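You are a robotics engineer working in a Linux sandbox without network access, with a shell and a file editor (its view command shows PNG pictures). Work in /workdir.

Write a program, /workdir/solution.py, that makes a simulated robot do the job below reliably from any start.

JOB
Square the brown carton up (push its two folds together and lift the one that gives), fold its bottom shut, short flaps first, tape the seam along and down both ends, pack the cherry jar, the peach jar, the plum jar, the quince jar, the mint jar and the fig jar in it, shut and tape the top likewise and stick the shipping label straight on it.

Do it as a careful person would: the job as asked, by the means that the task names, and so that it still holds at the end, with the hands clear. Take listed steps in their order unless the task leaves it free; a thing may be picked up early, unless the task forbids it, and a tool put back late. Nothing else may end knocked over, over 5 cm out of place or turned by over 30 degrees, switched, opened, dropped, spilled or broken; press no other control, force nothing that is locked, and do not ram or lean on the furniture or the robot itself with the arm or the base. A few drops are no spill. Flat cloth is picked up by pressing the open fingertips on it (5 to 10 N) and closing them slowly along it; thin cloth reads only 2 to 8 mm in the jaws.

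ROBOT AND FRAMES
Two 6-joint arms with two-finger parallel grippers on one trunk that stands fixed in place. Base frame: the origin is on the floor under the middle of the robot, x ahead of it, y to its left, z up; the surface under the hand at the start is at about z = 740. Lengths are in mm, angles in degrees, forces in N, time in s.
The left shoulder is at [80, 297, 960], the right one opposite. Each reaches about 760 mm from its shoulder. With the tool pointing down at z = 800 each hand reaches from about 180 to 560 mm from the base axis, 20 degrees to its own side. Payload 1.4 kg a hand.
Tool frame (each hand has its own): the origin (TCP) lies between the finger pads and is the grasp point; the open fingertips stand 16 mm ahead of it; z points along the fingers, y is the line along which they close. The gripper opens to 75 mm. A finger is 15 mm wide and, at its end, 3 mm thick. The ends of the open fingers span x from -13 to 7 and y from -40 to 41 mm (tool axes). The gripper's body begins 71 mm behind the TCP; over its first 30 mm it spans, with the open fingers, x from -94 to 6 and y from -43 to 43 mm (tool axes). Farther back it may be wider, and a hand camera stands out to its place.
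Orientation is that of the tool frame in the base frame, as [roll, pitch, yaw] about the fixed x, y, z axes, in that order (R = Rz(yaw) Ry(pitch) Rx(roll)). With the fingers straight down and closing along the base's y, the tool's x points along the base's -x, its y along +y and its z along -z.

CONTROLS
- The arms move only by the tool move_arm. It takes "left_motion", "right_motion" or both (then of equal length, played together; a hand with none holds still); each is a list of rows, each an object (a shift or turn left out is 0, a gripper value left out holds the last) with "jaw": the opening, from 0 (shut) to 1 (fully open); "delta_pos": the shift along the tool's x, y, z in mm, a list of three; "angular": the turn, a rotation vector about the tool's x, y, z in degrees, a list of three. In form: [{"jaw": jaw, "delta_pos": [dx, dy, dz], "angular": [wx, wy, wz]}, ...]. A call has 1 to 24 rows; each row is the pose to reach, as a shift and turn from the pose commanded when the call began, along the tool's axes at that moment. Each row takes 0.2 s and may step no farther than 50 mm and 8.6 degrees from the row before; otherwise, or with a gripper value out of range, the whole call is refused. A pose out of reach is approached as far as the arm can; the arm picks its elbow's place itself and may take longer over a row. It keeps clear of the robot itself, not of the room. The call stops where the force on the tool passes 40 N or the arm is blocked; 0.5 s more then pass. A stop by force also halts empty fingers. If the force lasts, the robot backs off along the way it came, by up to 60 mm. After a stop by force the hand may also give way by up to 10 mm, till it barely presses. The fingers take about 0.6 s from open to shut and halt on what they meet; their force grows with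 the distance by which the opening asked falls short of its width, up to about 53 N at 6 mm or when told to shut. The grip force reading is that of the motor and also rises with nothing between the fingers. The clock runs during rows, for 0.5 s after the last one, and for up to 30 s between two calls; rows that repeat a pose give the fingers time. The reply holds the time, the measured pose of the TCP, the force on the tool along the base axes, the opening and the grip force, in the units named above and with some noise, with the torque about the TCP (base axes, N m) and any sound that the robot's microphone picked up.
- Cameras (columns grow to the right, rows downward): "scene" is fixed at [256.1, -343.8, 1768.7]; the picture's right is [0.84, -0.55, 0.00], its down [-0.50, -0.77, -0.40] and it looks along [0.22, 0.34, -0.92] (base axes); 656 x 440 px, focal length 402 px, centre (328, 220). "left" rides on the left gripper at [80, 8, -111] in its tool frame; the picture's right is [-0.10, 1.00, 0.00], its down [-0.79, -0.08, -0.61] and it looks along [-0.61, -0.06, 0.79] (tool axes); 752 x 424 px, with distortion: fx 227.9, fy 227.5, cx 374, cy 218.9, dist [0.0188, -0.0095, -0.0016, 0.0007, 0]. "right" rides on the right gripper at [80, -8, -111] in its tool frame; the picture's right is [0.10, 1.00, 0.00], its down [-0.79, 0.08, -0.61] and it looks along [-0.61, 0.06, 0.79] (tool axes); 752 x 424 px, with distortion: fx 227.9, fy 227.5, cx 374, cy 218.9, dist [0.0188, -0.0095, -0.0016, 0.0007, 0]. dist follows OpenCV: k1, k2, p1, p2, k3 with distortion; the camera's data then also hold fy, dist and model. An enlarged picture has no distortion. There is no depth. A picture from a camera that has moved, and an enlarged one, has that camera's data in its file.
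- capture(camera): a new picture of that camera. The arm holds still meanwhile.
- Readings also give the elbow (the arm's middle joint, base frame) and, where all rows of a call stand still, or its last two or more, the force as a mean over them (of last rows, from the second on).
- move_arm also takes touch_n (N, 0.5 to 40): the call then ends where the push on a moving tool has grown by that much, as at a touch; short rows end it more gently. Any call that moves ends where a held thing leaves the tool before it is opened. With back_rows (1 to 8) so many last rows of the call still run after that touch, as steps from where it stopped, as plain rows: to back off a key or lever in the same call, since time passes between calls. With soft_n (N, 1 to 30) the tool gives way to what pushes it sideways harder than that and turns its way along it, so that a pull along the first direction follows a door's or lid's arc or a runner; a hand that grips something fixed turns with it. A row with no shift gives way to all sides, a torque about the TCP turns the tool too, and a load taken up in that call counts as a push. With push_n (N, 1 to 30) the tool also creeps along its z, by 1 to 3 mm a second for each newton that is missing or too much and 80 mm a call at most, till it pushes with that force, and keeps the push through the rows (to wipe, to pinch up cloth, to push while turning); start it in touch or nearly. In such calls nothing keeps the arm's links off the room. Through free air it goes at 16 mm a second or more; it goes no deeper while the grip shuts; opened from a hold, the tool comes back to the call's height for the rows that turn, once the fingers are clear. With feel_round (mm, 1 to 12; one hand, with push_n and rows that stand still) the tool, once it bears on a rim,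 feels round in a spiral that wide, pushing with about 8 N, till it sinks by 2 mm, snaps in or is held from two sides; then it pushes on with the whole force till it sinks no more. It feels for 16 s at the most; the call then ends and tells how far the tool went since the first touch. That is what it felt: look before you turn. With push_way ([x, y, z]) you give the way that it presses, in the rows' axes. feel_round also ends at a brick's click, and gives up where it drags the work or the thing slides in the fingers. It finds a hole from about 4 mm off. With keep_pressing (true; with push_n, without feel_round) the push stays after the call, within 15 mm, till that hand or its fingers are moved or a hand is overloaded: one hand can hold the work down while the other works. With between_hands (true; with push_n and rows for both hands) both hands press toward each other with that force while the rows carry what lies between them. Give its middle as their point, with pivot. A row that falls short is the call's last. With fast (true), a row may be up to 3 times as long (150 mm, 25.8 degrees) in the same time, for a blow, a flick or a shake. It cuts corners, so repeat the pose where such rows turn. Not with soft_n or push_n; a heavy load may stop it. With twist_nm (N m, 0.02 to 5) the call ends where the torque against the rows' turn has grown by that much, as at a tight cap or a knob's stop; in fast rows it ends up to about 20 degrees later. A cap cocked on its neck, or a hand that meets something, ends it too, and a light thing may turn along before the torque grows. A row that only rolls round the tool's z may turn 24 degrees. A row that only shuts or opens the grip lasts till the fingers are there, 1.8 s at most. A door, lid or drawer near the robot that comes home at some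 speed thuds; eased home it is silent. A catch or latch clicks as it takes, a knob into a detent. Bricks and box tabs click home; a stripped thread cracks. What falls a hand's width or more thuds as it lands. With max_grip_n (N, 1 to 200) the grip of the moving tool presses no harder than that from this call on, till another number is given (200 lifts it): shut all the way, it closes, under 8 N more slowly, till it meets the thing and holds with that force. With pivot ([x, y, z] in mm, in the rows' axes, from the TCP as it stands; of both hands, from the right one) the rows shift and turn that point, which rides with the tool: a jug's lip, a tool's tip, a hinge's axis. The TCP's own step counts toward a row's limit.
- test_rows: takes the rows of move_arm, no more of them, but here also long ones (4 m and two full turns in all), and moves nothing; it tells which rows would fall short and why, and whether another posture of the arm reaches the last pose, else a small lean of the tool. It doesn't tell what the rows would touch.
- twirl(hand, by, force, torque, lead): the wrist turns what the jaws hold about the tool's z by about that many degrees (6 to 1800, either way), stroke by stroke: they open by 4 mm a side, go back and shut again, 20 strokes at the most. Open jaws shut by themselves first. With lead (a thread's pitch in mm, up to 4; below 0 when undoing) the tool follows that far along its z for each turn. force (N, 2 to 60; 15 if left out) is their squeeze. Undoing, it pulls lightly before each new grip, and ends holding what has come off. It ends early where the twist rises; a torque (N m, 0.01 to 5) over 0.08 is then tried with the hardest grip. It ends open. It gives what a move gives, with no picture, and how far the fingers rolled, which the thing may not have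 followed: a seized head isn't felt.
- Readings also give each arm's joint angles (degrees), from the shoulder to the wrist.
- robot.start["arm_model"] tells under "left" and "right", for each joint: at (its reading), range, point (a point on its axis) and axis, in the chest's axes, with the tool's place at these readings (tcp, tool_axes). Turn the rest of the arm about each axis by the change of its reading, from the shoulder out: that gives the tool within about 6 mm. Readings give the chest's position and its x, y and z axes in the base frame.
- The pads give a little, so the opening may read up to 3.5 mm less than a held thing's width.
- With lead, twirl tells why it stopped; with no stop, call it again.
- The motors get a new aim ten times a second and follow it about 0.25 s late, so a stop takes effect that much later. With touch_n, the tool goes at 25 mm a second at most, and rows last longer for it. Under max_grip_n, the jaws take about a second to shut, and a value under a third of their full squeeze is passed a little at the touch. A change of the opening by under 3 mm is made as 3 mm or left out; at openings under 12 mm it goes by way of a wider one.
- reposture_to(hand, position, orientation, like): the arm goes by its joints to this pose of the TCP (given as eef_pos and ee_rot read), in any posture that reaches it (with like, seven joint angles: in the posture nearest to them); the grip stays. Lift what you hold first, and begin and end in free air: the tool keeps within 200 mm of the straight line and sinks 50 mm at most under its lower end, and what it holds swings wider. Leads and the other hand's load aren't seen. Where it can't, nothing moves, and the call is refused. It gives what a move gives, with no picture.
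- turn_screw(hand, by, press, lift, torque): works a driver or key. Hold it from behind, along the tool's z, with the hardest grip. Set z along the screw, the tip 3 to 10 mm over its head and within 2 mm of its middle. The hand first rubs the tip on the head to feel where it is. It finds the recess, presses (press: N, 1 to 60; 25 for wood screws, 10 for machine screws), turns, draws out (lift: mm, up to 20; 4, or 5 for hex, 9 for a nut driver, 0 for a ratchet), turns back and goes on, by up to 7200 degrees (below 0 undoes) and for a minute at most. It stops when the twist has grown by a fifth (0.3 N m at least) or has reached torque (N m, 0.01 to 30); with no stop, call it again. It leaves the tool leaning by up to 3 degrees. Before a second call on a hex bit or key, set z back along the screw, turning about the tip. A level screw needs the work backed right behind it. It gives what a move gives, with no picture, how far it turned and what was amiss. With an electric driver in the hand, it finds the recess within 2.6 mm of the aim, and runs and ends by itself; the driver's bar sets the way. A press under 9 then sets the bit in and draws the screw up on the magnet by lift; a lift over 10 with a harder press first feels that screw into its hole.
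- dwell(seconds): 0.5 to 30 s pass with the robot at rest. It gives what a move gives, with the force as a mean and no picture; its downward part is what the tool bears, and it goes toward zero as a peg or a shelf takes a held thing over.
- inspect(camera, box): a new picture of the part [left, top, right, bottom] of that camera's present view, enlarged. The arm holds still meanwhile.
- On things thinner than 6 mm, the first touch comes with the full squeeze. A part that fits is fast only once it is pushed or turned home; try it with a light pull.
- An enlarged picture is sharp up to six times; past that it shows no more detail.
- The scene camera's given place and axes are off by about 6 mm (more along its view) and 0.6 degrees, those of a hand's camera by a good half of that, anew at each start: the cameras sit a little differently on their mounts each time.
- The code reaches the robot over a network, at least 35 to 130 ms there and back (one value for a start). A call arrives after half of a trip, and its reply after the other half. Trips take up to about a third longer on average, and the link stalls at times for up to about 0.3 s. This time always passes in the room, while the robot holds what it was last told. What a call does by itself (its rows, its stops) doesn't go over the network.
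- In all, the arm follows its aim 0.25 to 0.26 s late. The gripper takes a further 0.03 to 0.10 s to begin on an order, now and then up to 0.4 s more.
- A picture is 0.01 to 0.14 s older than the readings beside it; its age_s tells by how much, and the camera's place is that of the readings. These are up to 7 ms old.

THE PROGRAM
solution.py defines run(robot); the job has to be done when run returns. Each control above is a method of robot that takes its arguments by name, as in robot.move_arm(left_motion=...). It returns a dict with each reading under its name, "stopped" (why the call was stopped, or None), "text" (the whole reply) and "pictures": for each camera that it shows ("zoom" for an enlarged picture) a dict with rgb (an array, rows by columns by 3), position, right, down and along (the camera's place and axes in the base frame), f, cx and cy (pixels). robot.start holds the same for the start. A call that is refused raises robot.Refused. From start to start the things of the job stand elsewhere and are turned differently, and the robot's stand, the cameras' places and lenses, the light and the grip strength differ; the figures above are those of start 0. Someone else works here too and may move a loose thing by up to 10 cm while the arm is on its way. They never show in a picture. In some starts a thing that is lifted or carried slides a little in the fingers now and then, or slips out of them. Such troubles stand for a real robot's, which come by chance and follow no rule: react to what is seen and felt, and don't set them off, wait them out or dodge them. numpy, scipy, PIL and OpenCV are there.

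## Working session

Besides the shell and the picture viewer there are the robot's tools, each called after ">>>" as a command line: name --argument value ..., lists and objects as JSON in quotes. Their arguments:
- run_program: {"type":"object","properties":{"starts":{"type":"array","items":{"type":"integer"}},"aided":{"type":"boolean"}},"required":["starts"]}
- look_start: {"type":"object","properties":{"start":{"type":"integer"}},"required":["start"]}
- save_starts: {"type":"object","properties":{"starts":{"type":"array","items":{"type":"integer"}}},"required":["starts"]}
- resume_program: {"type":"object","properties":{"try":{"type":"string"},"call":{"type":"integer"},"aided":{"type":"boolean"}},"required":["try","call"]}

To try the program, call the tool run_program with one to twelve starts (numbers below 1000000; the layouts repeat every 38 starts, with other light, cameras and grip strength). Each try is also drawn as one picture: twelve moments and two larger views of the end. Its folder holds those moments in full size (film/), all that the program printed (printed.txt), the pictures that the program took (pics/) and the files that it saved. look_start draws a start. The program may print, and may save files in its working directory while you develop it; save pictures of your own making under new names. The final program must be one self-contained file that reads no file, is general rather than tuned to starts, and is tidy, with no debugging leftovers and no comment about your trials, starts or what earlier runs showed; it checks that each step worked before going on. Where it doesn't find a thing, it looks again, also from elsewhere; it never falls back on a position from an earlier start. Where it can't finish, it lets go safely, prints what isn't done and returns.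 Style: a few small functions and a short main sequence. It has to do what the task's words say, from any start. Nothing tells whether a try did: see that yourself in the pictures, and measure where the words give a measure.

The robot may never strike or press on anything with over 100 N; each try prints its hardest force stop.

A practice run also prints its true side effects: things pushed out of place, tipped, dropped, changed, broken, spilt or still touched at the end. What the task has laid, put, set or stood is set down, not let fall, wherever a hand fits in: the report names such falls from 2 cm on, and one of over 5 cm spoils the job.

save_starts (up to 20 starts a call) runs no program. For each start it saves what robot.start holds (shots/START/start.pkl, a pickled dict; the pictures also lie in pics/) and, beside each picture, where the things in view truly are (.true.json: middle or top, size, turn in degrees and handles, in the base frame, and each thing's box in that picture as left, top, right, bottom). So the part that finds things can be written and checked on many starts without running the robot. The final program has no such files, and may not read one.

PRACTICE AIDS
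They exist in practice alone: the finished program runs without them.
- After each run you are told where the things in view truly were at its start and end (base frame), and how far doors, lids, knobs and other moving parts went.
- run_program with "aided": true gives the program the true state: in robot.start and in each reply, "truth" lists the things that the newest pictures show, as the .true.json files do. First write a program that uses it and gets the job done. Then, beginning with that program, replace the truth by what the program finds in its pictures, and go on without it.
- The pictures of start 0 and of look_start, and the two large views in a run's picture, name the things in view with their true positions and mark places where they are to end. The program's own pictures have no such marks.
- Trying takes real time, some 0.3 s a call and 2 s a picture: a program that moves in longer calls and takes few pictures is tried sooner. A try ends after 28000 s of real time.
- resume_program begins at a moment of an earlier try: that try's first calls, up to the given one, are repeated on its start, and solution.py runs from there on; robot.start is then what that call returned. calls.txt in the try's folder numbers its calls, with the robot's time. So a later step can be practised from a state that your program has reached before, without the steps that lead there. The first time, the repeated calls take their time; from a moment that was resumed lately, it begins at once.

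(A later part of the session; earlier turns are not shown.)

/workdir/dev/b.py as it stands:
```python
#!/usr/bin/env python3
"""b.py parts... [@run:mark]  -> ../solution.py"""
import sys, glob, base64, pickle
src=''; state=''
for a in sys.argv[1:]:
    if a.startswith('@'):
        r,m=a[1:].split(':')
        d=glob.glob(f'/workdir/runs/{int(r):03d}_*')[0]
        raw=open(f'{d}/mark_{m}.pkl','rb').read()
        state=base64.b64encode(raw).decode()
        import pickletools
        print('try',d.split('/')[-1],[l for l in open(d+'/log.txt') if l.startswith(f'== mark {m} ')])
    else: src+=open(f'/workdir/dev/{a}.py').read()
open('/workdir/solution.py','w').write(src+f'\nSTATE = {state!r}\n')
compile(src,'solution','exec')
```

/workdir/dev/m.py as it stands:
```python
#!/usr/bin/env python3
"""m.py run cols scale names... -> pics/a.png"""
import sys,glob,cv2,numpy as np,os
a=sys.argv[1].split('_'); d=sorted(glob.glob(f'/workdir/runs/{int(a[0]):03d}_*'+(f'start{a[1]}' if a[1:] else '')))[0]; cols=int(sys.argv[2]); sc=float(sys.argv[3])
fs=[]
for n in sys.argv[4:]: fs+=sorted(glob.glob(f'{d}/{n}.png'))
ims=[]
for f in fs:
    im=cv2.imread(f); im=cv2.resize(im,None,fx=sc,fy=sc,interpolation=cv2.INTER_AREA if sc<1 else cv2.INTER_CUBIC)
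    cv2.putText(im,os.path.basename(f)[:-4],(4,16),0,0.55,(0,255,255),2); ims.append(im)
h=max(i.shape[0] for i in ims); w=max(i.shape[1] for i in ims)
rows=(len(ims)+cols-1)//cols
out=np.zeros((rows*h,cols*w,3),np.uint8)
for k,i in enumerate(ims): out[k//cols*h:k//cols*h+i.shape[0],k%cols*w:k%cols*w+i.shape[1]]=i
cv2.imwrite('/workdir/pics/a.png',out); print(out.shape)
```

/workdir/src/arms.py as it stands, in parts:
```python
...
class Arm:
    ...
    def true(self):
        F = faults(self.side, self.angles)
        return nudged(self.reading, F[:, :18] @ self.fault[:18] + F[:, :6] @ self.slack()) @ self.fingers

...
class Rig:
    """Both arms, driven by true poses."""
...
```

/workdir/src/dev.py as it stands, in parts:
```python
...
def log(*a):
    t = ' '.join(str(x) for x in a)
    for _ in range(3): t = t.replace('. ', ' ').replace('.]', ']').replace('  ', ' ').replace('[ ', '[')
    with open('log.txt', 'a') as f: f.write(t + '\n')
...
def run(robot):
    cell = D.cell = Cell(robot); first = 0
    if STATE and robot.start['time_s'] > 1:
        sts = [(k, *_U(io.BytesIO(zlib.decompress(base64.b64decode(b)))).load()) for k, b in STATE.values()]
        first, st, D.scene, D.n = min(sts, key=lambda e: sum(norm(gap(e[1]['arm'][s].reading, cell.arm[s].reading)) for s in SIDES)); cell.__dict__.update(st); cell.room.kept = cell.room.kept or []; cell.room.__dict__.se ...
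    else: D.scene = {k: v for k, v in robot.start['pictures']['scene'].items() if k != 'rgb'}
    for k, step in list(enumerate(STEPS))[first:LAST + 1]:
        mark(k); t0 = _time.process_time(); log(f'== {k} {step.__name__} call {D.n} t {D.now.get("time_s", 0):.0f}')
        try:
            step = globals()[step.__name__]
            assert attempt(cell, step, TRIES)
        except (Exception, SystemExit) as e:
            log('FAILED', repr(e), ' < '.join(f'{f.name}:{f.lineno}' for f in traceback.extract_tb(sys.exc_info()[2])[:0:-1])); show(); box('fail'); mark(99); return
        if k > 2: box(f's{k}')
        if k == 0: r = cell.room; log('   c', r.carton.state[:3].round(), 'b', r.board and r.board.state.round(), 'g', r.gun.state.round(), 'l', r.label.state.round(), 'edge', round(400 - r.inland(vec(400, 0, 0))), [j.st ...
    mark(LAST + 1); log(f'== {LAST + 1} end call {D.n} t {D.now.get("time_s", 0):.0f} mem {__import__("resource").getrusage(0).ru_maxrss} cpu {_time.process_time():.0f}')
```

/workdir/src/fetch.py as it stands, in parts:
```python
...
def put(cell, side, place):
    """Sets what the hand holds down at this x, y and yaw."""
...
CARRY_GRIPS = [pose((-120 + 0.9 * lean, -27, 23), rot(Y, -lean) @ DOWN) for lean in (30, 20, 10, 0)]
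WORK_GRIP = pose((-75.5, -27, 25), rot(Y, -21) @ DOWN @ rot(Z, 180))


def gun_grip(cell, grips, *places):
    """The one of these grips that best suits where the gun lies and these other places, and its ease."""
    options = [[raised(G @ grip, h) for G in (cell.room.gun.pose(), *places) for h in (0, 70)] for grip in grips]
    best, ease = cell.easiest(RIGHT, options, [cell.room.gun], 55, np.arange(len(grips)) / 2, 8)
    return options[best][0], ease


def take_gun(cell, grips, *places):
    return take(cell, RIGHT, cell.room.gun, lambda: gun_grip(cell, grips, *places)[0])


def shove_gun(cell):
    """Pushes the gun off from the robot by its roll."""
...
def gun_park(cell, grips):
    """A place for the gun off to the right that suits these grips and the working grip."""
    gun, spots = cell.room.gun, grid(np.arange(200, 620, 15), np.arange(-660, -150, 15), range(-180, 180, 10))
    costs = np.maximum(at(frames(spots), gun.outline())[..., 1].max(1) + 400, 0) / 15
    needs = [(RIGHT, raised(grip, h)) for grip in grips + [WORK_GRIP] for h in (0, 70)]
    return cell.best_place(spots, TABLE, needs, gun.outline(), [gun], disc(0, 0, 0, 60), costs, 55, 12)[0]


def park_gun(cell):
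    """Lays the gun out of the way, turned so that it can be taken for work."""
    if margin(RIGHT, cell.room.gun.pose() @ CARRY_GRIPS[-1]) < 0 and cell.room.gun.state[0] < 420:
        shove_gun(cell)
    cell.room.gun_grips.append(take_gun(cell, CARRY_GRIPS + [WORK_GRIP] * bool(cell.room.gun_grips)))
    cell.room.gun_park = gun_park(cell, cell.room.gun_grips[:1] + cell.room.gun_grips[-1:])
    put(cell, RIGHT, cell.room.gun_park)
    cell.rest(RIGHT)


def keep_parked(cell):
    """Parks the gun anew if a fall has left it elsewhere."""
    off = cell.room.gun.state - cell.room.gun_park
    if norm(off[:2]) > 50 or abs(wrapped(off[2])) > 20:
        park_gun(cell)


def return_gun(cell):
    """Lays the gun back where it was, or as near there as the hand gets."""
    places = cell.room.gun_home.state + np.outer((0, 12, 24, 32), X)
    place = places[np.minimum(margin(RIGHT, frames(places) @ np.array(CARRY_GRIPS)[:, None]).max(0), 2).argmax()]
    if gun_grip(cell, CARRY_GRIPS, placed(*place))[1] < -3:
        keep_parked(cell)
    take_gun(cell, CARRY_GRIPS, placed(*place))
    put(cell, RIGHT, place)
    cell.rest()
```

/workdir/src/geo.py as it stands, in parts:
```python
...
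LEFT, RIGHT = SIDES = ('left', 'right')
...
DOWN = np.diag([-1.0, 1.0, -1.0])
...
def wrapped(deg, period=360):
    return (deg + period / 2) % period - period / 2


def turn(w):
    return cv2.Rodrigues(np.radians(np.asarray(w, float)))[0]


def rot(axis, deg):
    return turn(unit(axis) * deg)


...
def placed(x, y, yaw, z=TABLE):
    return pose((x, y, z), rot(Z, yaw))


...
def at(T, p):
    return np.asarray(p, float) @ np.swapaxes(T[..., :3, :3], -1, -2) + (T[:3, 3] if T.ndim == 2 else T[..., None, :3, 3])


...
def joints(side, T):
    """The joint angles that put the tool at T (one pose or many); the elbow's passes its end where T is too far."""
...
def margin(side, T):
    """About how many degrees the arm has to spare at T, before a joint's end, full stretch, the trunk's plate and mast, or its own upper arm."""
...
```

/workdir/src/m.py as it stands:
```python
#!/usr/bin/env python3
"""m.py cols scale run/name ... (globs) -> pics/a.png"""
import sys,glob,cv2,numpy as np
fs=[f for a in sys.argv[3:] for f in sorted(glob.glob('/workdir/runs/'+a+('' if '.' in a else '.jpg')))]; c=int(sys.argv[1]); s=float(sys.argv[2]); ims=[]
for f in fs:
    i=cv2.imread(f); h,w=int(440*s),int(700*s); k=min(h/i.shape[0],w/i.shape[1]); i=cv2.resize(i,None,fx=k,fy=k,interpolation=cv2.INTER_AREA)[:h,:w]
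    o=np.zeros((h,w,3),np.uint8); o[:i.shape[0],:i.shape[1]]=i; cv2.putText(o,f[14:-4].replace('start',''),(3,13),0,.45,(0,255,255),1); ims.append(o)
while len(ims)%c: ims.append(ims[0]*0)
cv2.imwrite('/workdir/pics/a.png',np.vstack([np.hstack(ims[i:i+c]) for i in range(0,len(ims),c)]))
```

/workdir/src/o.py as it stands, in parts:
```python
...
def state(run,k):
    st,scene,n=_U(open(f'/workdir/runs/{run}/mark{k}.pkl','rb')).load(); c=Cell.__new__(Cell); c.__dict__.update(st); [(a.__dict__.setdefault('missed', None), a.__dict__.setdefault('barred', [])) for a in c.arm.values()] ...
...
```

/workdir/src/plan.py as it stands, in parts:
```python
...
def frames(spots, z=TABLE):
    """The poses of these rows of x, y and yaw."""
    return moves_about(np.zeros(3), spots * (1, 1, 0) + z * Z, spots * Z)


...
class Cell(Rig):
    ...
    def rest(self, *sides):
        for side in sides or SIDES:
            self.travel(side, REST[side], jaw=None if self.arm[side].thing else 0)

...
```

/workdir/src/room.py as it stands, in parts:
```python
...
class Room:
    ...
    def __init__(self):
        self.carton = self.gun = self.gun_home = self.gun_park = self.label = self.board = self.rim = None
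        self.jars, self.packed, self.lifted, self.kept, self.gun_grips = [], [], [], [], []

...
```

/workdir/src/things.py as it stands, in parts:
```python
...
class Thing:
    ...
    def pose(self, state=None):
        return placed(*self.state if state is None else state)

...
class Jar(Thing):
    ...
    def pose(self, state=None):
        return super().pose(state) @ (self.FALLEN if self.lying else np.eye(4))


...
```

```bash
cd /workdir/src; ./e <<'E'
sub('fetch.py', """WORK_GRIP = pose((-75.5, -27, 25), rot(Y, -21) @ DOWN @ rot(Z, 180))
""", """WORK_GRIP, *SPARE_GRIPS = [pose((x, -27, 25), rot(Y, -lean) @ DOWN @ rot(Z, 180)) for x, lean in ((-75.5, 21), (-75, 0), (-80, -20), (-95, -38))]
""")
fn('fetch.py','park_gun','''def park_gun(cell):
    """Lays the gun out of the way, turned so that it can be taken for work."""
    room, grips = cell.room, CARRY_GRIPS
    if gun_grip(cell, [WORK_GRIP] + SPARE_GRIPS)[1] > max(gun_grip(cell, grips)[1], 0):
        grips = [WORK_GRIP] + SPARE_GRIPS
    elif margin(RIGHT, room.gun.pose() @ grips[-1]) < 0 and room.gun.state[0] < 420:
        shove_gun(cell)
    grip = take_gun(cell, grips)
    room.gun_park = gun_park(cell, [grip, way_home(cell)[1]])
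    put(cell, RIGHT, room.gun_park)
    cell.rest(RIGHT)
''')
fn('fetch.py','keep_parked','''def keep_parked(cell):
    """Parks the gun anew if a fall has left it elsewhere."""
    off = cell.room.gun.state - cell.room.gun_park
    if norm(off[:2]) > 50 or abs(wrapped(off[2])) > 20 or gun_grip(cell, [WORK_GRIP])[1] < 0:
        park_gun(cell)


def way_home(cell):
    """Where the gun was, or as near there as the hand gets, and a grip that suits that place."""
    places = cell.room.gun_home.state + np.outer((0, 12, 24, 32), X)
    spares = margin(RIGHT, frames(places)[:, None] @ np.array(CARRY_GRIPS))
    best = np.minimum(spares.max(1), 2).argmax()
    return places[best], CARRY_GRIPS[np.minimum(spares[best], 8).argmax()]
''')
fn('fetch.py','return_gun','''def return_gun(cell):
    place = way_home(cell)[0]
    if gun_grip(cell, CARRY_GRIPS, placed(*place))[1] < -3:
        keep_parked(cell)
    take_gun(cell, CARRY_GRIPS, placed(*place))
    put(cell, RIGHT, place)
    cell.rest()
''')
sub('room.py', "self.jars, self.packed, self.lifted, self.kept, self.gun_grips = [], [], [], [], []", "self.jars, self.packed, self.lifted, self.kept = [], [], [], []")
sub('dev.py', "cell.room.__dict__.setdefault('gun_grips', CARRY_GRIPS[1:2] * (first > 2)); ", "")
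E
grep -n gun_grips *.py; cat square.py; cat /workdir/runs/109_start37/stops.txt | cut -c1-200 | head -60
```

```text
dry.py:7:    run,seed=a; rng=np.random.default_rng(seed); c=state(run,1); r=c.room; r.kept=[]; r.gun_grips=[]; r.carton.else_forms=[]


# ---------------------------------------------------------------- squaring the carton
# The flat carton's level frame has x along the tube and y toward the fold that lies on the table.

HOOK_Y, HOOK_JAW, HOOK_BEND, FLAP_SET = -80, 56, 42, 20


def flap_axes(bend):
    """The tool along the near long flap of the upper wall, when that is bent out this far."""
    return rot(Y, bend) @ rot(Z, 22) @ frame(X, -Y)


def on_flap(rise, bend=HOOK_BEND, radius=32):
    """The fingertips on that flap, this far from its crease, when the short walls have risen by this angle."""
    s, c = sincos(rise)
    return held(vec(-46, HOOK_Y + 150 * (1 - c), 150 * s - 0.9) - radius * rot(Y, bend) @ X, flap_axes(bend))


def lifting(rise):
    """The same with the hand nearly level, so that the upper wall is kept level by the fingers' faces and not by their friction."""
    return on_flap(rise, np.interp(rise, (2, 17, 60, 100), (HOOK_BEND, FLAP_SET, FLAP_SET, HOOK_BEND)))


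def lower_tip(jaw=HOOK_JAW):
    return vec(7, jaw / 2 + 3, 16)


def under_flap(x, height, jaw=HOOK_JAW):
    """The lower fingertip before that flap, with its lowest edge at this height above the table."""
    return held((x, HOOK_Y, height - 6.1), flap_axes(HOOK_BEND), lower_tip(jaw))


def lying(F, rise):
    """The carton's axes and state when it lies in the frame F with its short walls risen by this angle."""
    return Carton.LYING, vec(*at(F, 75 * (1 - sincos(rise)[1]) * Y)[:2], bearing(F[:3, 0]), 180 - rise, *[0] * 6, -FLAP_SET, 0)


def fold_stop(off=0, height=0):
    return touching((-65, 194 + off, height - 6.1), rot(X, -32) @ DOWN)


HOLD_DOWN = touching((26, 4, 6), rot(X, -30) @ rot(Y, -6) @ DOWN)


def skim(cell, F):
    """Feels for the table with the lower fingertip, and glides that just above it to under the flap. Returns the frame as felt."""
    arm, rise = cell.arm[RIGHT], 0
    arm.spot = lower_tip()
    cell.go(RIGHT, F @ under_flap(-150, 14), step=12)
    F = raised(F, cell.touch_down(RIGHT, F @ under_flap(-150, 0), range(10, -14, -2)))
    cell.go(RIGHT, F @ under_flap(-154, 8), F @ under_flap(-148, 6), step=3)
    for x in (-141, -134, -128, -122, -116):
        cell.go(RIGHT, F @ under_flap(x, 4.5 + rise), step=3)
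        rise += 0.5 * (arm.behind()[2] - rise) + 2 * (arm.force()[2] < -5)
    return F


def hook_flap(cell):
    """Holds the flat carton down with the left hand, while the right one gets under the upper flap's overhang, lifts it and pinches it."""
    hooks = under_flap(-145, 0), under_flap(-145, 40), on_flap(2)
    F = bring(cell, [(LEFT, HOLD_DOWN), *[(RIGHT, T) for T in hooks], *[(BOTH, (HOLD_DOWN, T)) for T in hooks]], enough=4)
    cell.travel(LEFT, raised(F @ HOLD_DOWN, 30), jaw=0)
    cell.travel(RIGHT, F @ under_flap(-140, 40), jaw=HOOK_JAW)
    confirm(cell)
    cell.press({LEFT: F @ HOLD_DOWN}, {LEFT: -22 * Z - 3 * F[:3, 0]})
    G = skim(cell, F)
    cell.room.carton.else_forms = [lying(F, 2)]
    for bend, radius, jaw in zip((4, 9, 16, 24, 32, 40, 47, 47, 47), (68, 68, 68, 68, 67, 64, 58, 48, 38), (56, 56, 56, 56, 49, 42, 35, 28, 22)):
        spring, R, cell.arm[RIGHT].spot = min(bend / 2.5, 6), rot(Y, bend), lower_tip(jaw)
        x, _, height = vec(-48, 0, 6.5) - radius * R @ X
        cell.go(RIGHT, G @ under_flap(x, height, jaw), jaw=jaw, push=G[:3, :3] @ R @ (2 + spring, 0, spring), step=3)
    cell.arm[RIGHT].unload()
    cell.go(RIGHT, G @ on_flap(2), jaw=0, push=0 * Z, step=3, hold=3)
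    cell.lift(40, LEFT)
    return G


def catch_flap(cell, rise):
    """Pinches that flap again when the tube already lies partly open."""
    F = placed(*cell.room.carton.state[:3], TABLE + 6.1) @ pose(75 * (sincos(rise)[1] - 1) * Y)
    cell.travel(RIGHT, F @ pose(-80 * rot(Y, FLAP_SET) @ X) @ lifting(rise), jaw=36)
    cell.go(RIGHT, F @ lifting(rise), step=10)
    cell.grip(RIGHT, 0)
    return F


def check_flap_held(cell):
    if cell.arm[RIGHT].width < 1:
        raise Trouble('the flap is not in the fingers')


def open_tube(cell, F, first):
    """Pushes the folds together and lifts the one that gives, from its first rise on past square, so that the walls spring back to it."""
    carton = cell.room.carton
    needs = [(RIGHT, lifting(rise)) for rise in (2, 17, 30, 45, 90, 120, 140)] + [(LEFT, fold_stop()), (LEFT, fold_stop(25, 40))]
    body = np.vstack([skin((-121, -185, -6), (121, 185, 6)), skin((-121, 180, 40), (121, 320, 150))])
    place, _ = carton_place(cell, needs, body, F[2, 3], skin((-110, -165, -6), (110, 165, -6)))
    path = frames(np.linspace((*F[:2, 3], bearing(F[:3, 0])), place, 5), F[2, 3])
    F, shifted = path[-1], path[-1] @ pose(6 * Y)

    def lift(rises, left, down, **options):
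        cell.go(RIGHT, *[shifted @ lifting(max(rise, first)) for rise in rises], push=left * F[:3, 1] - down * Z, **options)
        check_flap_held(cell)

    check_flap_held(cell)
    cell.travel(LEFT, REST[LEFT])
    carton.else_forms = [lying(F, rise) for rise in (2, 15, 30, 45, 60, 75, 90)]
    cell.go(RIGHT, *path @ lifting(first), step=15, hold=2)
    carton.state[:3] = lying(F, first)[1][:3]
    stop = placed(*place, TABLE + 6.1) @ fold_stop(2)
    cell.travel(LEFT, raised(stop @ pose(10 * Y), 30))
    cell.go(LEFT, raised(stop, cell.touch_down(LEFT, stop, range(10, -14, -3))), push=-8 * Z, hold=2)
    lift([2], 6, 0, step=3)
    lift(range(5, 31, 3), 6, 0)
    lift((35, 40, 45, 50), 5, 0.5)
    if cell.arm[RIGHT].behind() @ F[:3, 1] > 16:
        lift(range(45, 1, -4), 0, 0)
        raise Trouble('the walls do not give')
    lift(range(55, 106, 5), 3, 2)
    lift([110], 1, 6, step=5)
    cell.go(LEFT, F @ fold_stop(30, 10), F @ touching((-65, 300, 110), rot(Y, -15) @ DOWN), push=0 * Z)
    cell.go(LEFT, *sweep(LEFT, cell.goal(LEFT), held(SHOULDER[LEFT], rot(Z, 30), SHOULDER[LEFT]) @ REST[LEFT]), step=45)
    lift(range(115, 141, 5), 0, 7)
    cell.call('dwell', seconds=8)
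    lift(range(135, 89, -5), 0, 0)
    return shifted


def stand_up(cell, F):
    """Lifts the open tube by its flap, and stands it on its far end with that flap toward the right hand."""
    carton, points = cell.room.carton, corners((-121.3, -113.5, -78.5), (121.3, 113.5, 78.5))
    grip = pose((0, -75, -72.4)) @ on_flap(90, FLAP_SET, 38)
    upright = pose((0, 0, 0), rot(Z, -90) @ rot(Y, 90)) @ grip
    carton.state, carton.axes = vec(*F[:2, 3], -45, 90, -FLAP_SET, *[0] * 7), np.eye(3)
    needs = [(side, raised(T, height)) for side, T in ((RIGHT, upright), (LEFT, pinch(2, 25))) for height in (0, 70)]
    carton.state[:3], _ = carton_place(cell, needs, shell(carton), level(carton)[2, 3], footing(carton))
    T = level(carton) @ upright
    way = sweep(RIGHT, raised(cell.goal(RIGHT), 80), raised(T, 20))
    cell.go(RIGHT, *[raised(resting(P @ inv(grip), points), 20) @ grip for P in [cell.goal(RIGHT)] + way], step=18)
    cell.touch_down(RIGHT, T, range(10, -16, -4))
    cell.grip(RIGHT, 30)
    cell.go(RIGHT, T @ pose((0, 0, -40)), raised(T @ pose((0, 0, -40)), 35))


def square_up(cell):
    carton = cell.room.carton
    if carton.axes[2, 2] < 0.5:
        rise = min(180 - carton.state[3], 90)
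        stand_up(cell, open_tube(cell, catch_flap(cell, rise) if rise > 8 else hook_flap(cell), rise))
        see_carton(cell)
    if carton.axes[2, 2] < 0.5 or abs(carton.state[3] - 90) > 12:
        raise Trouble('the carton does not stand square')
[140] time_s: 286.2
left_eef_pos: [457.6, 61.2, 768.6]
left_ee_rot: [-148.0, 4.4, -134.0]
left_force: [1.6, 2.4, 7.8]
left_ft_torque: [0.07, 0.11, -0.04]
left_grip_width: 0.0
left_grip_force: 44.5
left_joint angles: [23.3, 38.6, 0.0, 114.2, -4.3, 82.7, 70.1]
left_elbow: [229.9, 227.2, 1166.0]
right_eef_pos: [382.2, -96.8, 782.5]
right_ee_rot: [-135.2, 21.0, -39.4]
right_force: [-0.7, -6.8, 13.0]
right_ft_torque: [-0.45, 0.68, -0.06]
right_grip_width: 55.7
right_grip_force: 0.1
right_joint angles: [24.2, 24.7, 0.0, 146.5, -29.3, 57.2, -96.1]
right_elbow: [179.0, -245.9, 1200.0]
right joints allow a turn about the tool's z of: [220.0, -20.0]
chest position: [-0.4, 0.1, 959.9]
chest axes: [[1.0, 0.0001, 0.0004], [-0.0001, 1.0, 0.0], [-0.0004, 0.0, 1.0]]
stops so far: 1, the hardest at 67 N
stopped in row 2 (right hand): the force on the tool passed its limit at 67 N (the readings are from after the stop); the commanded pose is now the measured one
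{'left': (array([ 0.8,  1.8,  1.4,  9.6,  4.3, -2.4]), array([ 23.3,  38.6, 114.2,  -4.3,  82.7,  70.1])), 'right': (array([  1.4,   0.1,   1.2, -10.5,   2. ,  -2.4]), array([ 24.2,  24.7, 146.5, -29.
[171] time_s: 329.8
left_eef_pos: [459.9, 62.3, 768.5]
left_ee_rot: [-147.9, 5.5, -133.8]
left_force: [0.6, 3.3, 9.3]
left_ft_torque: [0.04, 0.13, -0.03]
left_grip_width: 0.0
left_grip_force: 44.7
left_joint angles: [23.4, 38.6, 0.0, 114.3, -4.9, 83.8, 69.9]
left_elbow: [228.8, 226.9, 1166.0]
right_eef_pos: [379.3, -96.1, 787.5]
right_ee_rot: [-132.1, 18.1, -37.8]
right_force: [-4.2, -6.1, 10.6]
right_ft_torque: [-0.47, 0.55, 0.04]
right_grip_width: 56.0
right_grip_force: 0.1
right_joint angles: [24.9, 24.4, 0.0, 149.9, -35.8, 58.3, -96.9]
right_elbow: [177.1, -246.2, 1200.0]
right joints allow a turn about the tool's z of: [220.0, -20.0]
chest position: [-0.4, 0.2, 960.0]
chest axes: [[1.0, 0.0, 0.0005], [0.0, 1.0, 0.0001], [-0.0005, -0.0001, 1.0]]
stops so far: 2, the hardest at 67 N
stopped in row 3 (right hand): the force on the tool passed its limit at 41 N (the readings are from after the stop); the commanded pose is now the measured one
{'left': (array([ 0.4,  1.9,  1.1, 10.4,  3.1, -2.4]), array([ 23.4,  38.6, 114.3,  -4.9,  83.8,  69.9])), 'right': (array([ 0.3,  1.4,  0.2, -7.1,  0.5, -2. ]), array([ 24.9,  24.4, 149.9, -35.8,  58
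[576] time_s: 1143.3
left_eef_pos: [348.1, -42.8, 873.9]
left_ee_rot: [177.6, 10.6, 110.5]
left_force: [-3.5, 5.5, -2.4]
left_mean force: [-3.1, 4.19, -1.05]
left_ft_torque: [-0.02, -0.06, 0.07]
left_grip_width: 29.7
left_grip_force: 0.1
left_joint angles: [51.3, 41.4, 0.0, 71.5, 56.3, 89.0, -17.8]
left_elbow: [182.0, 147.9, 1157.9]
left hand out of reach, approached as far as the arm can: row 1 (row 1: the arm can't take that pose from this posture; short by 0.0 mm and 3.0 degrees)
right_eef_pos: [282.9, -229.5, 1084.0]
right_ee_rot: [-162.4, 34.1, -104.0]
right_force: [-0.1, -0.8, -0.4]
```

```bash
cd /workdir/runs; for d in 09[0-9]* 10[0-9]*; do [ -f $d/log.txt ] && grep -A1 "passed its limit" $d/log.txt | grep -v "^--" | paste - - | sed -E "s/.*row ([0-9]+) \(([a-z]+) hand\).*limit at ([0-9]+) N.*(check:[0-9]+ <)(.*)/$d \2 row\1 \3N \5/" | cut -c1-150; done; ls | grep -cE "^(09|10)"; cd 109_start37; sed -n '126,141p' calls.txt | cut -c1-400
```

```text
093_start20 left row17 48N  travel:930 < put:1128 < store_jar:1165 < clear_jars:1179
093_start20 left row4 59N  travel:930 < put:1128 < store_jar:1165 < let_go:1870
093_start20 left row4 58N  travel:930 < put:1128 < store_jar:1165 < let_go:1870
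093_start20 left row4 47N  travel:930 < put:1128 < store_jar:1165 < let_go:1870
093_start20 left row4 40N  travel:930 < put:1128 < store_jar:1165 < let_go:1870
093_start31 left row3 43N  hook_flap:1451 < square_up:1534
093_start31 right row1 42N  touch_down:336 < skim:1437 < hook_flap:1452 < square_up:1534
093_start6 right row1 47N  touch_down:336 < skim:1437 < hook_flap:1452 < square_up:1534
093_start6 right row1 46N  touch_down:336 < skim:1437 < hook_flap:1452 < square_up:1534
093_start6 right row1 49N  touch_down:336 < skim:1437 < hook_flap:1452 < square_up:1534
093_start6 right row1 48N  touch_down:336 < skim:1437 < hook_flap:1452 < square_up:1534
093_start6 right row1 46N  touch_down:336 < skim:1437 < hook_flap:1452 < square_up:1534
095_start31 right row21 48N  travel:934 < hug:1306 < tip_over:1405 < turn_over:1413
095_start31 right row21 46N  travel:934 < hug:1306 < tip_over:1405 < turn_over:1413
095_start31 right row21 47N  travel:934 < hug:1306 < tip_over:1405 < turn_over:1413
095_start31 right row21 47N  travel:934 < hug:1306 < tip_over:1405 < turn_over:1413
095_start31 right row21 50N  travel:934 < hug:1306 < tip_over:1405 < turn_over:1413
096_start12 right row5 40N  peel_label:1893 < stick_label:1904
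096_start12 right row5 40N  peel_label:1893 < stick_label:1904
096_start13 left row7 40N  open_tube:1547 < square_up:1584
099_start11 right row2 43N  fold:1723 < fold_top_longs:1800
099_start11 right row2 46N  fold:1723 < fold_top_longs:1800
099_start11 right row2 52N  fold:1723 < fold_top_longs:1800
099_start11 right row2 47N  fold:1723 < fold_top_longs:1800
099_start11 right row2 47N  fold:1723 < fold_top_longs:1800
099_start24 right row3 43N  touch_down:352 < skim:1570 < hook_flap:1585 < square_up:1668
103_start19 right row3 45N  touch_down:352 < skim:1570 < hook_flap:1585 < square_up:1668
103_start19 right row3 56N  touch_down:352 < skim:1570 < hook_flap:1585 < square_up:1668
103_start19 right row3 46N  touch_down:352 < skim:1570 < hook_flap:1585 < square_up:1668
103_start7 left row5 40N  travel:992 < face_flaps:1712 < face_longs:1773 < fold_bottom_longs:1782
103_start7 left row2 40N  travel:995 < face_flaps:1712 < face_longs:1773 < fold_bottom_longs:1782
109_start0 right row2 55N  hook_flap:1639 < square_up:1717
109_start16 right row1 48N  touch_down:353 < _t:2308 < skim:1618 < hook_flap:1634 < square_up:1717
109_start37 right row2 67N  hook_flap:1639 < square_up:1717
109_start37 right row3 41N  skim:1621 < hook_flap:1634 < square_up:1717
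80
126 271.5 s move_arm
127 272.3 s move_arm
128 273.1 s move_arm
129 273.9 s move_arm
130 274.7 s move_arm
131 275.5 s move_arm
132 276.2 s move_arm
133 277.0 s move_arm
134 279.3 s move_arm
135 280.4 s move_arm
136 281.7 s move_arm
137 282.9 s move_arm
138 284.0 s move_arm
139 285.2 s move_arm
140 286.2 s move_arm
141 286.9 s reposture_to
```

```bash
cd /workdir/src; cat w.py x2.py x4.py b.py; ./m.py 2 0.9 109_start37/tr1 109_start37/tr2 109_start16/tr1 109_start0/tr3
```

```text
TRIES=5
_dt = draw_tape
def draw_tape(cell, F):
    D.r = []; _dt(cell, F); log('   tape', *D.r)
_roll = roll
def roll(cell, F, *stops, push=(0, 0), step=6):
    r = _roll(cell, F, *stops, push=push, step=step)
    a=cell.arm[RIGHT]; G=inv(F)@a.true()@inv(a.grip)
    if any(push) and (len(stops) != 2): D.r.append(f"{at(G,ROLLER).round()}P{(F[:3,:3].T@a.force())@unit((push[0],0,push[1])):.0f}r{cell.heard.count('rip')}")
    return r
_lift = Rig.lift
def _l(self, h, *s):
    _lift(self, h, *s)
    if traceback.extract_stack()[-2].name == 'tape_seam':
        snap(f'q{D.n}', vec(*self.room.carton.state[:2],830), 200); z = [v['centre'][2] for k, v in truth().items() if 'wall' in k]
        if np.ptp(z) > 3 or min(abs(max(z) - 861), abs(max(z) - 787.5)) > 3: log('   BOX HANGS', z)
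Rig.lift = _l
_fold = fold
def fold(cell, F, finger, flaps, last, first=-90):
    rec = []; mv = Rig.move
    def m(self, *a, **k):
        mv(self, *a, **k); rec.append([(round(self.arm[s].behind() @ unit(p + 1e-9)), round(norm(p)), round(self.arm[s].force() @ unit(p + 1e-9))) for s, p in k['push'].items()])
    Rig.move = m
    try: _fold(cell, F, finger, flaps, last, first)
    finally:
        Rig.move = mv; r = np.array(rec)
        if len(r): log('   fold', finger.__name__[3:], last, 'n', len(r), *[f'lag{r[:, j, 0].max()}/{r[-1, j, 0]} f{r[-1, j, 1]},{r[-1, j, 2]}' for j in range(r.shape[1])]); open('folds.txt', 'a').write(f'{finger.__name__} {last} {r.transpose(1, 2, 0).tolist()}\n')
_td = Rig.touch_down
def _t(self, side, T, heights):
    r = _td(self, side, T, heights); by = traceback.extract_stack()[-2].name
    if by != 'put': log('   touch', by, round(r, 1), 'off', self.arm[side].behind()[2].round(1), 'P', self.arm[side].force()[2].round())
    return r
Rig.touch_down = _t
_ls = label_skew
def label_skew(cell, views):
    r = _ls(cell, views); t = truth().get('shipping label'); F = level(cell.room.carton)
    log('   label skew', r and round(r, 1), D.sup[-1], t and (at(inv(F), t['centre']).round(), {k: v for k, v in t.items() if k not in ('centre', 'name', 'box')}), cell.room.carton.state[2].round()); return 0

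_go = Rig.move
def _m(self, paths, *a, **k):
    names = [f.name for f in traceback.extract_stack()]
    w = [f for f in traceback.extract_stack() if f.name in WATCH]
    if not w or 'travel' in names or 'confirm' in names: return _go(self, paths, *a, **k)
    paths = {s: [p] if isinstance(p, np.ndarray) else list(p) for s, p in paths.items()}; n = max(map(len, paths.values()))
    p0 = {s: self.arm[s].push for s in paths}; chunk = CHUNK if w[-1].name in SPLIT else 999
    for lo in range(0, n, chunk):
        hi = min(lo + chunk, n); kk = dict(k)
        if k.get('push'): kk['push'] = {s: p0[s] + (np.asarray(v) - p0[s]) * hi / n for s, v in k['push'].items()}
        _go(self, {s: p[lo:hi] or p[-1:] for s, p in paths.items()}, *a, **kk)
        tag = f'{w[-1].name[:6]}:{w[-1].lineno}'
        if w[-1].name in HAND and list(paths) == [RIGHT]:
            cv2.imwrite(f'h{D.n:04d}.jpg', self.call('inspect', camera='right', box=[290, 130, 480, 260])['pictures']['zoom']['rgb'][:, :, ::-1])
        if w[-1].name in SNAP:
            snap(f'm{D.n:04d}', vec(*self.room.carton.state[:2], 800)); t = truth()
            tag += ' ' + ' '.join(sorted(''.join(w[0] for w in k.split()) + ':%.0f' % v['now'] for k, v in t.items() if 'now' in v and 1.0 < abs(v['now']) < 177 and abs(v['now'] - 2) > .5))
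            if 'brown carton' in t: tag += f" fw{np.round(t['brown carton']['centre'])}"
        show(tag, SIDES if w[-1].name in SPLIT else list(paths))
Rig.move = _m
WATCH = SNAP = HAND = SPLIT = (); CHUNK = 3
TRIES=1; WATCH=SNAP=('fold',); SPLIT=('fold',); CHUNK=9
_sh=show
def show(tag='',*a):
    if not tag.startswith('fold') or not re.search(r'[lr]bf:(\d|[1-7]\d|1[01]\d) ',tag): _sh(tag,*a)
#!/usr/bin/env python3
"""b.py final | b.py LAST [RUN_startN:step] [extra.py ...]"""
import sys,base64,zlib,re
P='geo arms sight things room plan survey fetch shift square fold tape pack main'.split()
src=''.join(open(f'/workdir/src/{p}.py').read() for p in P)
if sys.argv[1]!='final':
    st={}; extra=''
    for a in sys.argv[2:]:
        if ':' in a:
            run,k=a.split(':'); st[a]=(int(k),base64.b64encode(zlib.compress(open(f'/workdir/runs/{run}/mark{k}.pkl','rb').read())).decode())
            print(run,re.findall(rf'== {k} \w+ call \d+',open(f'/workdir/runs/{run}/log.txt').read()))
        else: extra+=open('/workdir/src/'+a).read()
    src+=open('/workdir/src/dev.py').read()+f'\nLAST={int(sys.argv[1])}\nSTATE={st!r}\n'+extra
open('/workdir/solution.py','w').write(src); compile(src,'solution.py','exec'); print(src.count('\n'),'lines')
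```

View /workdir/pics/a.png

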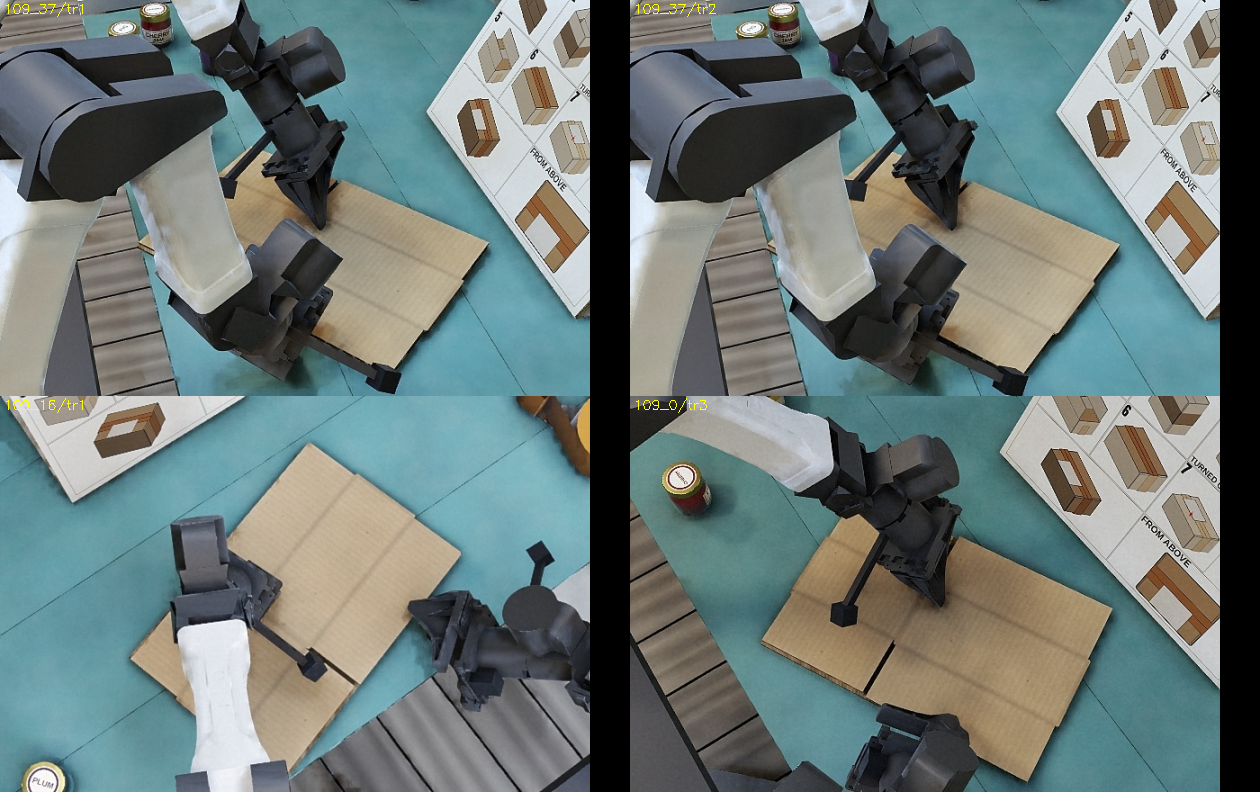

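```bash
cd /workdir/src; sed -i 's/ r.gun_grips=\[\];//' dry.py; cat > y1.py <<'E'

TRIES=1
_cc = Rig.call
def _c2(self, name, **a):
    r = _cc(self, name, **a)
    names = [f.name for f in traceback.extract_stack()]
    if name == 'move_arm' and 'hook_flap' in names and 'travel' not in names and 'confirm' not in names and 'right_motion' in a:
        A = self.arm[RIGHT]; F = getattr(D, 'F', np.eye(4)); R = F[:3, :3].T
        told = A.told @ pose(a['right_motion'][-1]['delta_pos'], turn(a['right_motion'][-1]['angular']))
        log(D.n, 'skim' in names, 'n', len(a['right_motion']), 'tip', (at(inv(F), at(A.true(), A.spot)) + (0, 0, 6.1)).round(1), 'cmd-read', (R @ (at(told, A.spot) - at(A.reading, A.spot))).round(1), 'F', (R @ r['right_force']).round(), 'lag', (joints(RIGHT, told) - A.angles).round(1))
    return r
Rig.call = _c2
_sk = skim
def skim(cell, F):
    D.F = F; return _sk(cell, F)
def open_tube(*a): raise SystemExit
E
./b.py 3 109_start37:3 y1.py
```

```text
109_start37 ['== 3 square_up call 104']
2302 lines
```

>>> resume_program --try "109_start37" --call 104 --aided true

```text
start 37: the program ran to its end; ended at 284 s after 37 calls; force stops 1, the hardest at 42 N; side effects: post carton back is still touched; picture: runs/110_start37/film.png
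truly, at the start (base frame, mm): brown carton middle [440.0, 110.0, 742.0], turned -90.0 degrees; cherry jar middle [634.0, 268.0, 770.0], turned 34.0 degrees; brown carton inside top [400.0, 110.0, 818.0], turned -90.0 degrees; peach jar middle [479.0, 336.0, 770.0], turned -90.0 degrees; plum jar middle [425.0, 478.0, 770.0], turned -170.0 degrees; quince jar middle [345.0, 316.0, 770.0], turned 68.0 degrees; mint jar middle [628.0, 180.0, 770.0], turned 109.0 degrees; fig jar middle [629.0, 368.0, 770.0], turned 34.0 degrees; shipping label middle [525.0, -390.0, 815.0], turned -90.0 degrees; brown carton back bottom flap middle [356.0, -40.0, 751.0], turned to 0.0 degrees (shut 90.0, open 0.0); brown carton right bottom flap middle [360.0, -75.0, 744.0], turned to -0.0 degrees (shut 90.0, open 0.0); brown carton left bottom flap middle [360.0, 145.0, 748.0], turned to 0.0 degrees (shut 90.0, open 0.0); brown carton front bottom flap middle [356.0, 110.0, 742.0], turned to 0.0 degrees (shut 90.0, open 0.0); brown carton back wall middle [440.0, -40.0, 751.0], turned to 178.0 degrees (shut 90.0, open 0.0); brown carton right wall middle [440.0, -75.0, 744.0], turned to 2.0 degrees (shut 90.0, open 0.0); brown carton left wall middle [440.0, 145.0, 748.0], turned to 2.0 degrees (shut 90.0, open 0.0)
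truly, at the end (base frame, mm): brown carton middle [397.0, 101.0, 742.0], turned -52.0 degrees; cherry jar middle [352.0, 587.0, 770.0], turned -7.0 degrees; brown carton inside top [366.0, 77.0, 818.0], turned -52.0 degrees; peach jar middle [479.0, 336.0, 770.0], turned -90.0 degrees; plum jar middle [425.0, 478.0, 770.0], turned -170.0 degrees; quince jar middle [345.0, 316.0, 770.0], turned 68.0 degrees; fig jar middle [295.0, 543.0, 770.0], turned 43.0 degrees; shipping label middle [525.0, -390.0, 815.0], turned -90.0 degrees; brown carton back bottom flap middle [423.0, -68.0, 751.0], turned to 0.5 degrees (shut 90.0, open 0.0); brown carton right bottom flap middle [447.0, -94.0, 744.0], turned to -0.1 degrees (shut 90.0, open 0.0); brown carton back wall middle [489.0, -17.0, 751.0], turned to 178.0 degrees (shut 90.0, open 0.0); brown carton front top flap middle [463.0, 153.0, 742.0], turned to 0.1 degrees (shut 90.0, open 0.0); brown carton back top flap middle [555.0, 34.0, 751.0], turned to 0.0 degrees (shut 90.0, open 0.0); brown carton left wall middle [375.0, 129.0, 748.0], turned to 2.0 degrees (shut 90.0, open 0.0); brown carton left top flap middle [438.0, 178.0, 748.0], turned to 0.2 degrees (shut 90.0, open 0.0); brown carton right wall middle [510.0, -45.0, 744.0], turned to 2.0 degrees (shut 90.0, open 0.0)
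truly, parts that move: brown carton back bottom flap turns from 90 (shut) to 0 (open) degrees: 0 at the start, 0 to 0.5 on the way, 0.5 at the end; brown carton right bottom flap turns from 90 (shut) to 0 (open) degrees: -0 at the start, -0.1 to -0 on the way, -0.1 at the end; brown carton left bottom flap turns from 90 (shut) to 0 (open) degrees: 0 at the start, 0 to 0 on the way, 0 at the end; brown carton front bottom flap turns from 90 (shut) to 0 (open) degrees: 0 at the start, 0 to 0 on the way, 0 at the end; brown carton back wall turns from 90 (shut) to 0 (open) degrees: 178 at the start, 178 to 178 on the way, 178 at the end; brown carton right wall turns from 90 (shut) to 0 (open) degrees: 2 at the start, 2 to 2 on the way, 2 at the end; brown carton left wall turns from 90 (shut) to 0 (open) degrees: 2 at the start, 2 to 2 on the way, 2 at the end; brown carton left top flap turns from 90 (shut) to 0 (open) degrees: 0 at the start, 0 to 0.4 on the way, 0.2 at the end
```

```bash
cd /workdir/runs; cat 110*/log.txt | cut -c1-200
```

```text
== 3 square_up call 104 t 0
 shift drag lr [429 31 -0] to [440 40 35] ease 17
109 False n 5 tip [344.9 -66.1 765.4] cmd-read [2.3 -0 0.3] F [0 -1 4] lag [-0.1 0.1 0.4 -1 0.4 0.5]
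110 False n 3 tip [344.3 -67.3 763.6] cmd-read [-10.7 -10.3 -9.4] F [1 1 8] lag [-0.1 0.5 0.1 3.1 -0 -0.4]
111 False n 1 tip [348.9 -70.1 765.4] cmd-read [-0.3 -9.4 -4.4] F [-2 2 10] lag [0 0.5 -0.3 1.9 2.1 -0.1]
112 False n 19 tip [425 -92.8 761.6] cmd-read [-2.5 -11.8 -7.6] F [-1 3 9] lag [-0.1 0.3 0.2 1.5 2.6 -1.6]
113 False n 2 tip [427.5 -86 766.4] cmd-read [-4.8 -2.3 -2 ] F [1 1 2] lag [0 -0.1 0.2 0.8 -0 -0.6]
114 False n 3 tip [425.7 -89.5 807 ] cmd-read [-3.5 -2 -0.4] F [-1 0 -4] lag [-0 -0.4 0.3 0.8 0.1 -0.4]
 at [433 39 37] ease 17
125 True n 3 tip [-150.2 -78.8 14.2] cmd-read [3.5 -0.8 3.2] F [1 1 4] lag [-0.2 0.2 0.1 -1.3 -0.5 -0.3]
126 True n 2 tip [-149.4 -78.6 10.6] cmd-read [2.3 0.1 2 ] F [-2 0 4] lag [-0 0.2 0 -1.1 -0.4 -0.2]
127 True n 1 tip [-150.5 -80.1 7.6] cmd-read [2.4 0.7 2 ] F [-3 0 5] lag [0.1 0.2 0.1 -1.2 -0.2 -0.1]
128 True n 1 tip [-150 -78.7 5.8] cmd-read [2.3 0.4 2.1] F [-2 0 5] lag [-0 0.2 0 -1 -0.2 -0.1]
129 True n 1 tip [-150.4 -80 4.5] cmd-read [2.2 0.6 1.1] F [-2 1 6] lag [0.1 0.6 0.1 -1.5 -0.2 -0.1]
130 True n 1 tip [-150 -80.2 1.6] cmd-read [2.2 0.8 2.2] F [-2 1 6] lag [0.1 0.3 0.1 -1.2 -0.2 0 ]
131 True n 1 tip [-149.7 -79.9 0.4] cmd-read [2 1 1.3] F [-4 1 7] lag [0.3 0.4 0.2 -1.4 0.1 0 ]
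132 True n 1 tip [-149.5 -77.5 0.2] cmd-read [2 -0.5 0 ] F [-9 -1 16] lag [0.3 0.6 0.1 -1.6 0.7 0 ]
133 True n 1 tip [-148.7 -77 0.5] cmd-read [2.1 -1 -1.3] F [-14 -4 19] lag [0.4 0.7 -0.3 -0.8 0.9 0 ]
134 True n 8 tip [-150.4 -78.3 2.5] cmd-read [-2.2 0.1 -1.8] F [-4 -1 4] lag [0.3 -0.2 -0 0.7 0.7 0.8]
135 True n 3 tip [-143.3 -79.6 0.7] cmd-read [-2.5 0.1 -2.7] F [-4 0 5] lag [0.1 0.1 0.1 0.4 0.6 0.8]
136 True n 3 tip [-142 -78.8 1 ] cmd-read [3.3 -1.7 -1.5] F [-22 -2 19] lag [0.4 0.3 -1 1 1 0 ]
 [137] STOP stopped in row 3 (right hand): the force on the tool passed its limit at 42 N (the re []
137 True n 3 tip [-143.9 -78.2 0.3] cmd-read [11.1 -2.1 4.3] F [-5 -0 10] lag [0.7 0.7 -1.1 -1.2 1.2 -0.6]
TROUBLE 1 stopped in row 3 (right hand): the force on the to check:340 < skim:1630 < skim:2301 < hook_flap:1643 < square_up:1726
 [139] | l [451 60 756] off [-0 -0 -0] P[0 -0 -1] w0.0 | r [368 -111 742] off [-0 -0 -0] P[2 2 -3] w55.7
 [140] tr1 est [433 39 37 178 0 0 0 0] sup [0.96, 0.99, 0.81] bbf:0 btf:0 bw:178 ftf:0 ltf:0 lw:2 rbf:-0
FAILED AssertionError() 
 [140] | l [451 60 756] off [-0 -0 -0] P[0 -0 -1] w0.0 | r [368 -111 742] off [-0 -0 -0] P[2 2 -3] w55.7
 [141] fail est [433 39 37 178 0 0 0 0] sup [0.96, 0.99, 0.81] bbf:0 btf:0 bw:178 ftf:0 ltf:0 lw:2 rbf:-0
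```

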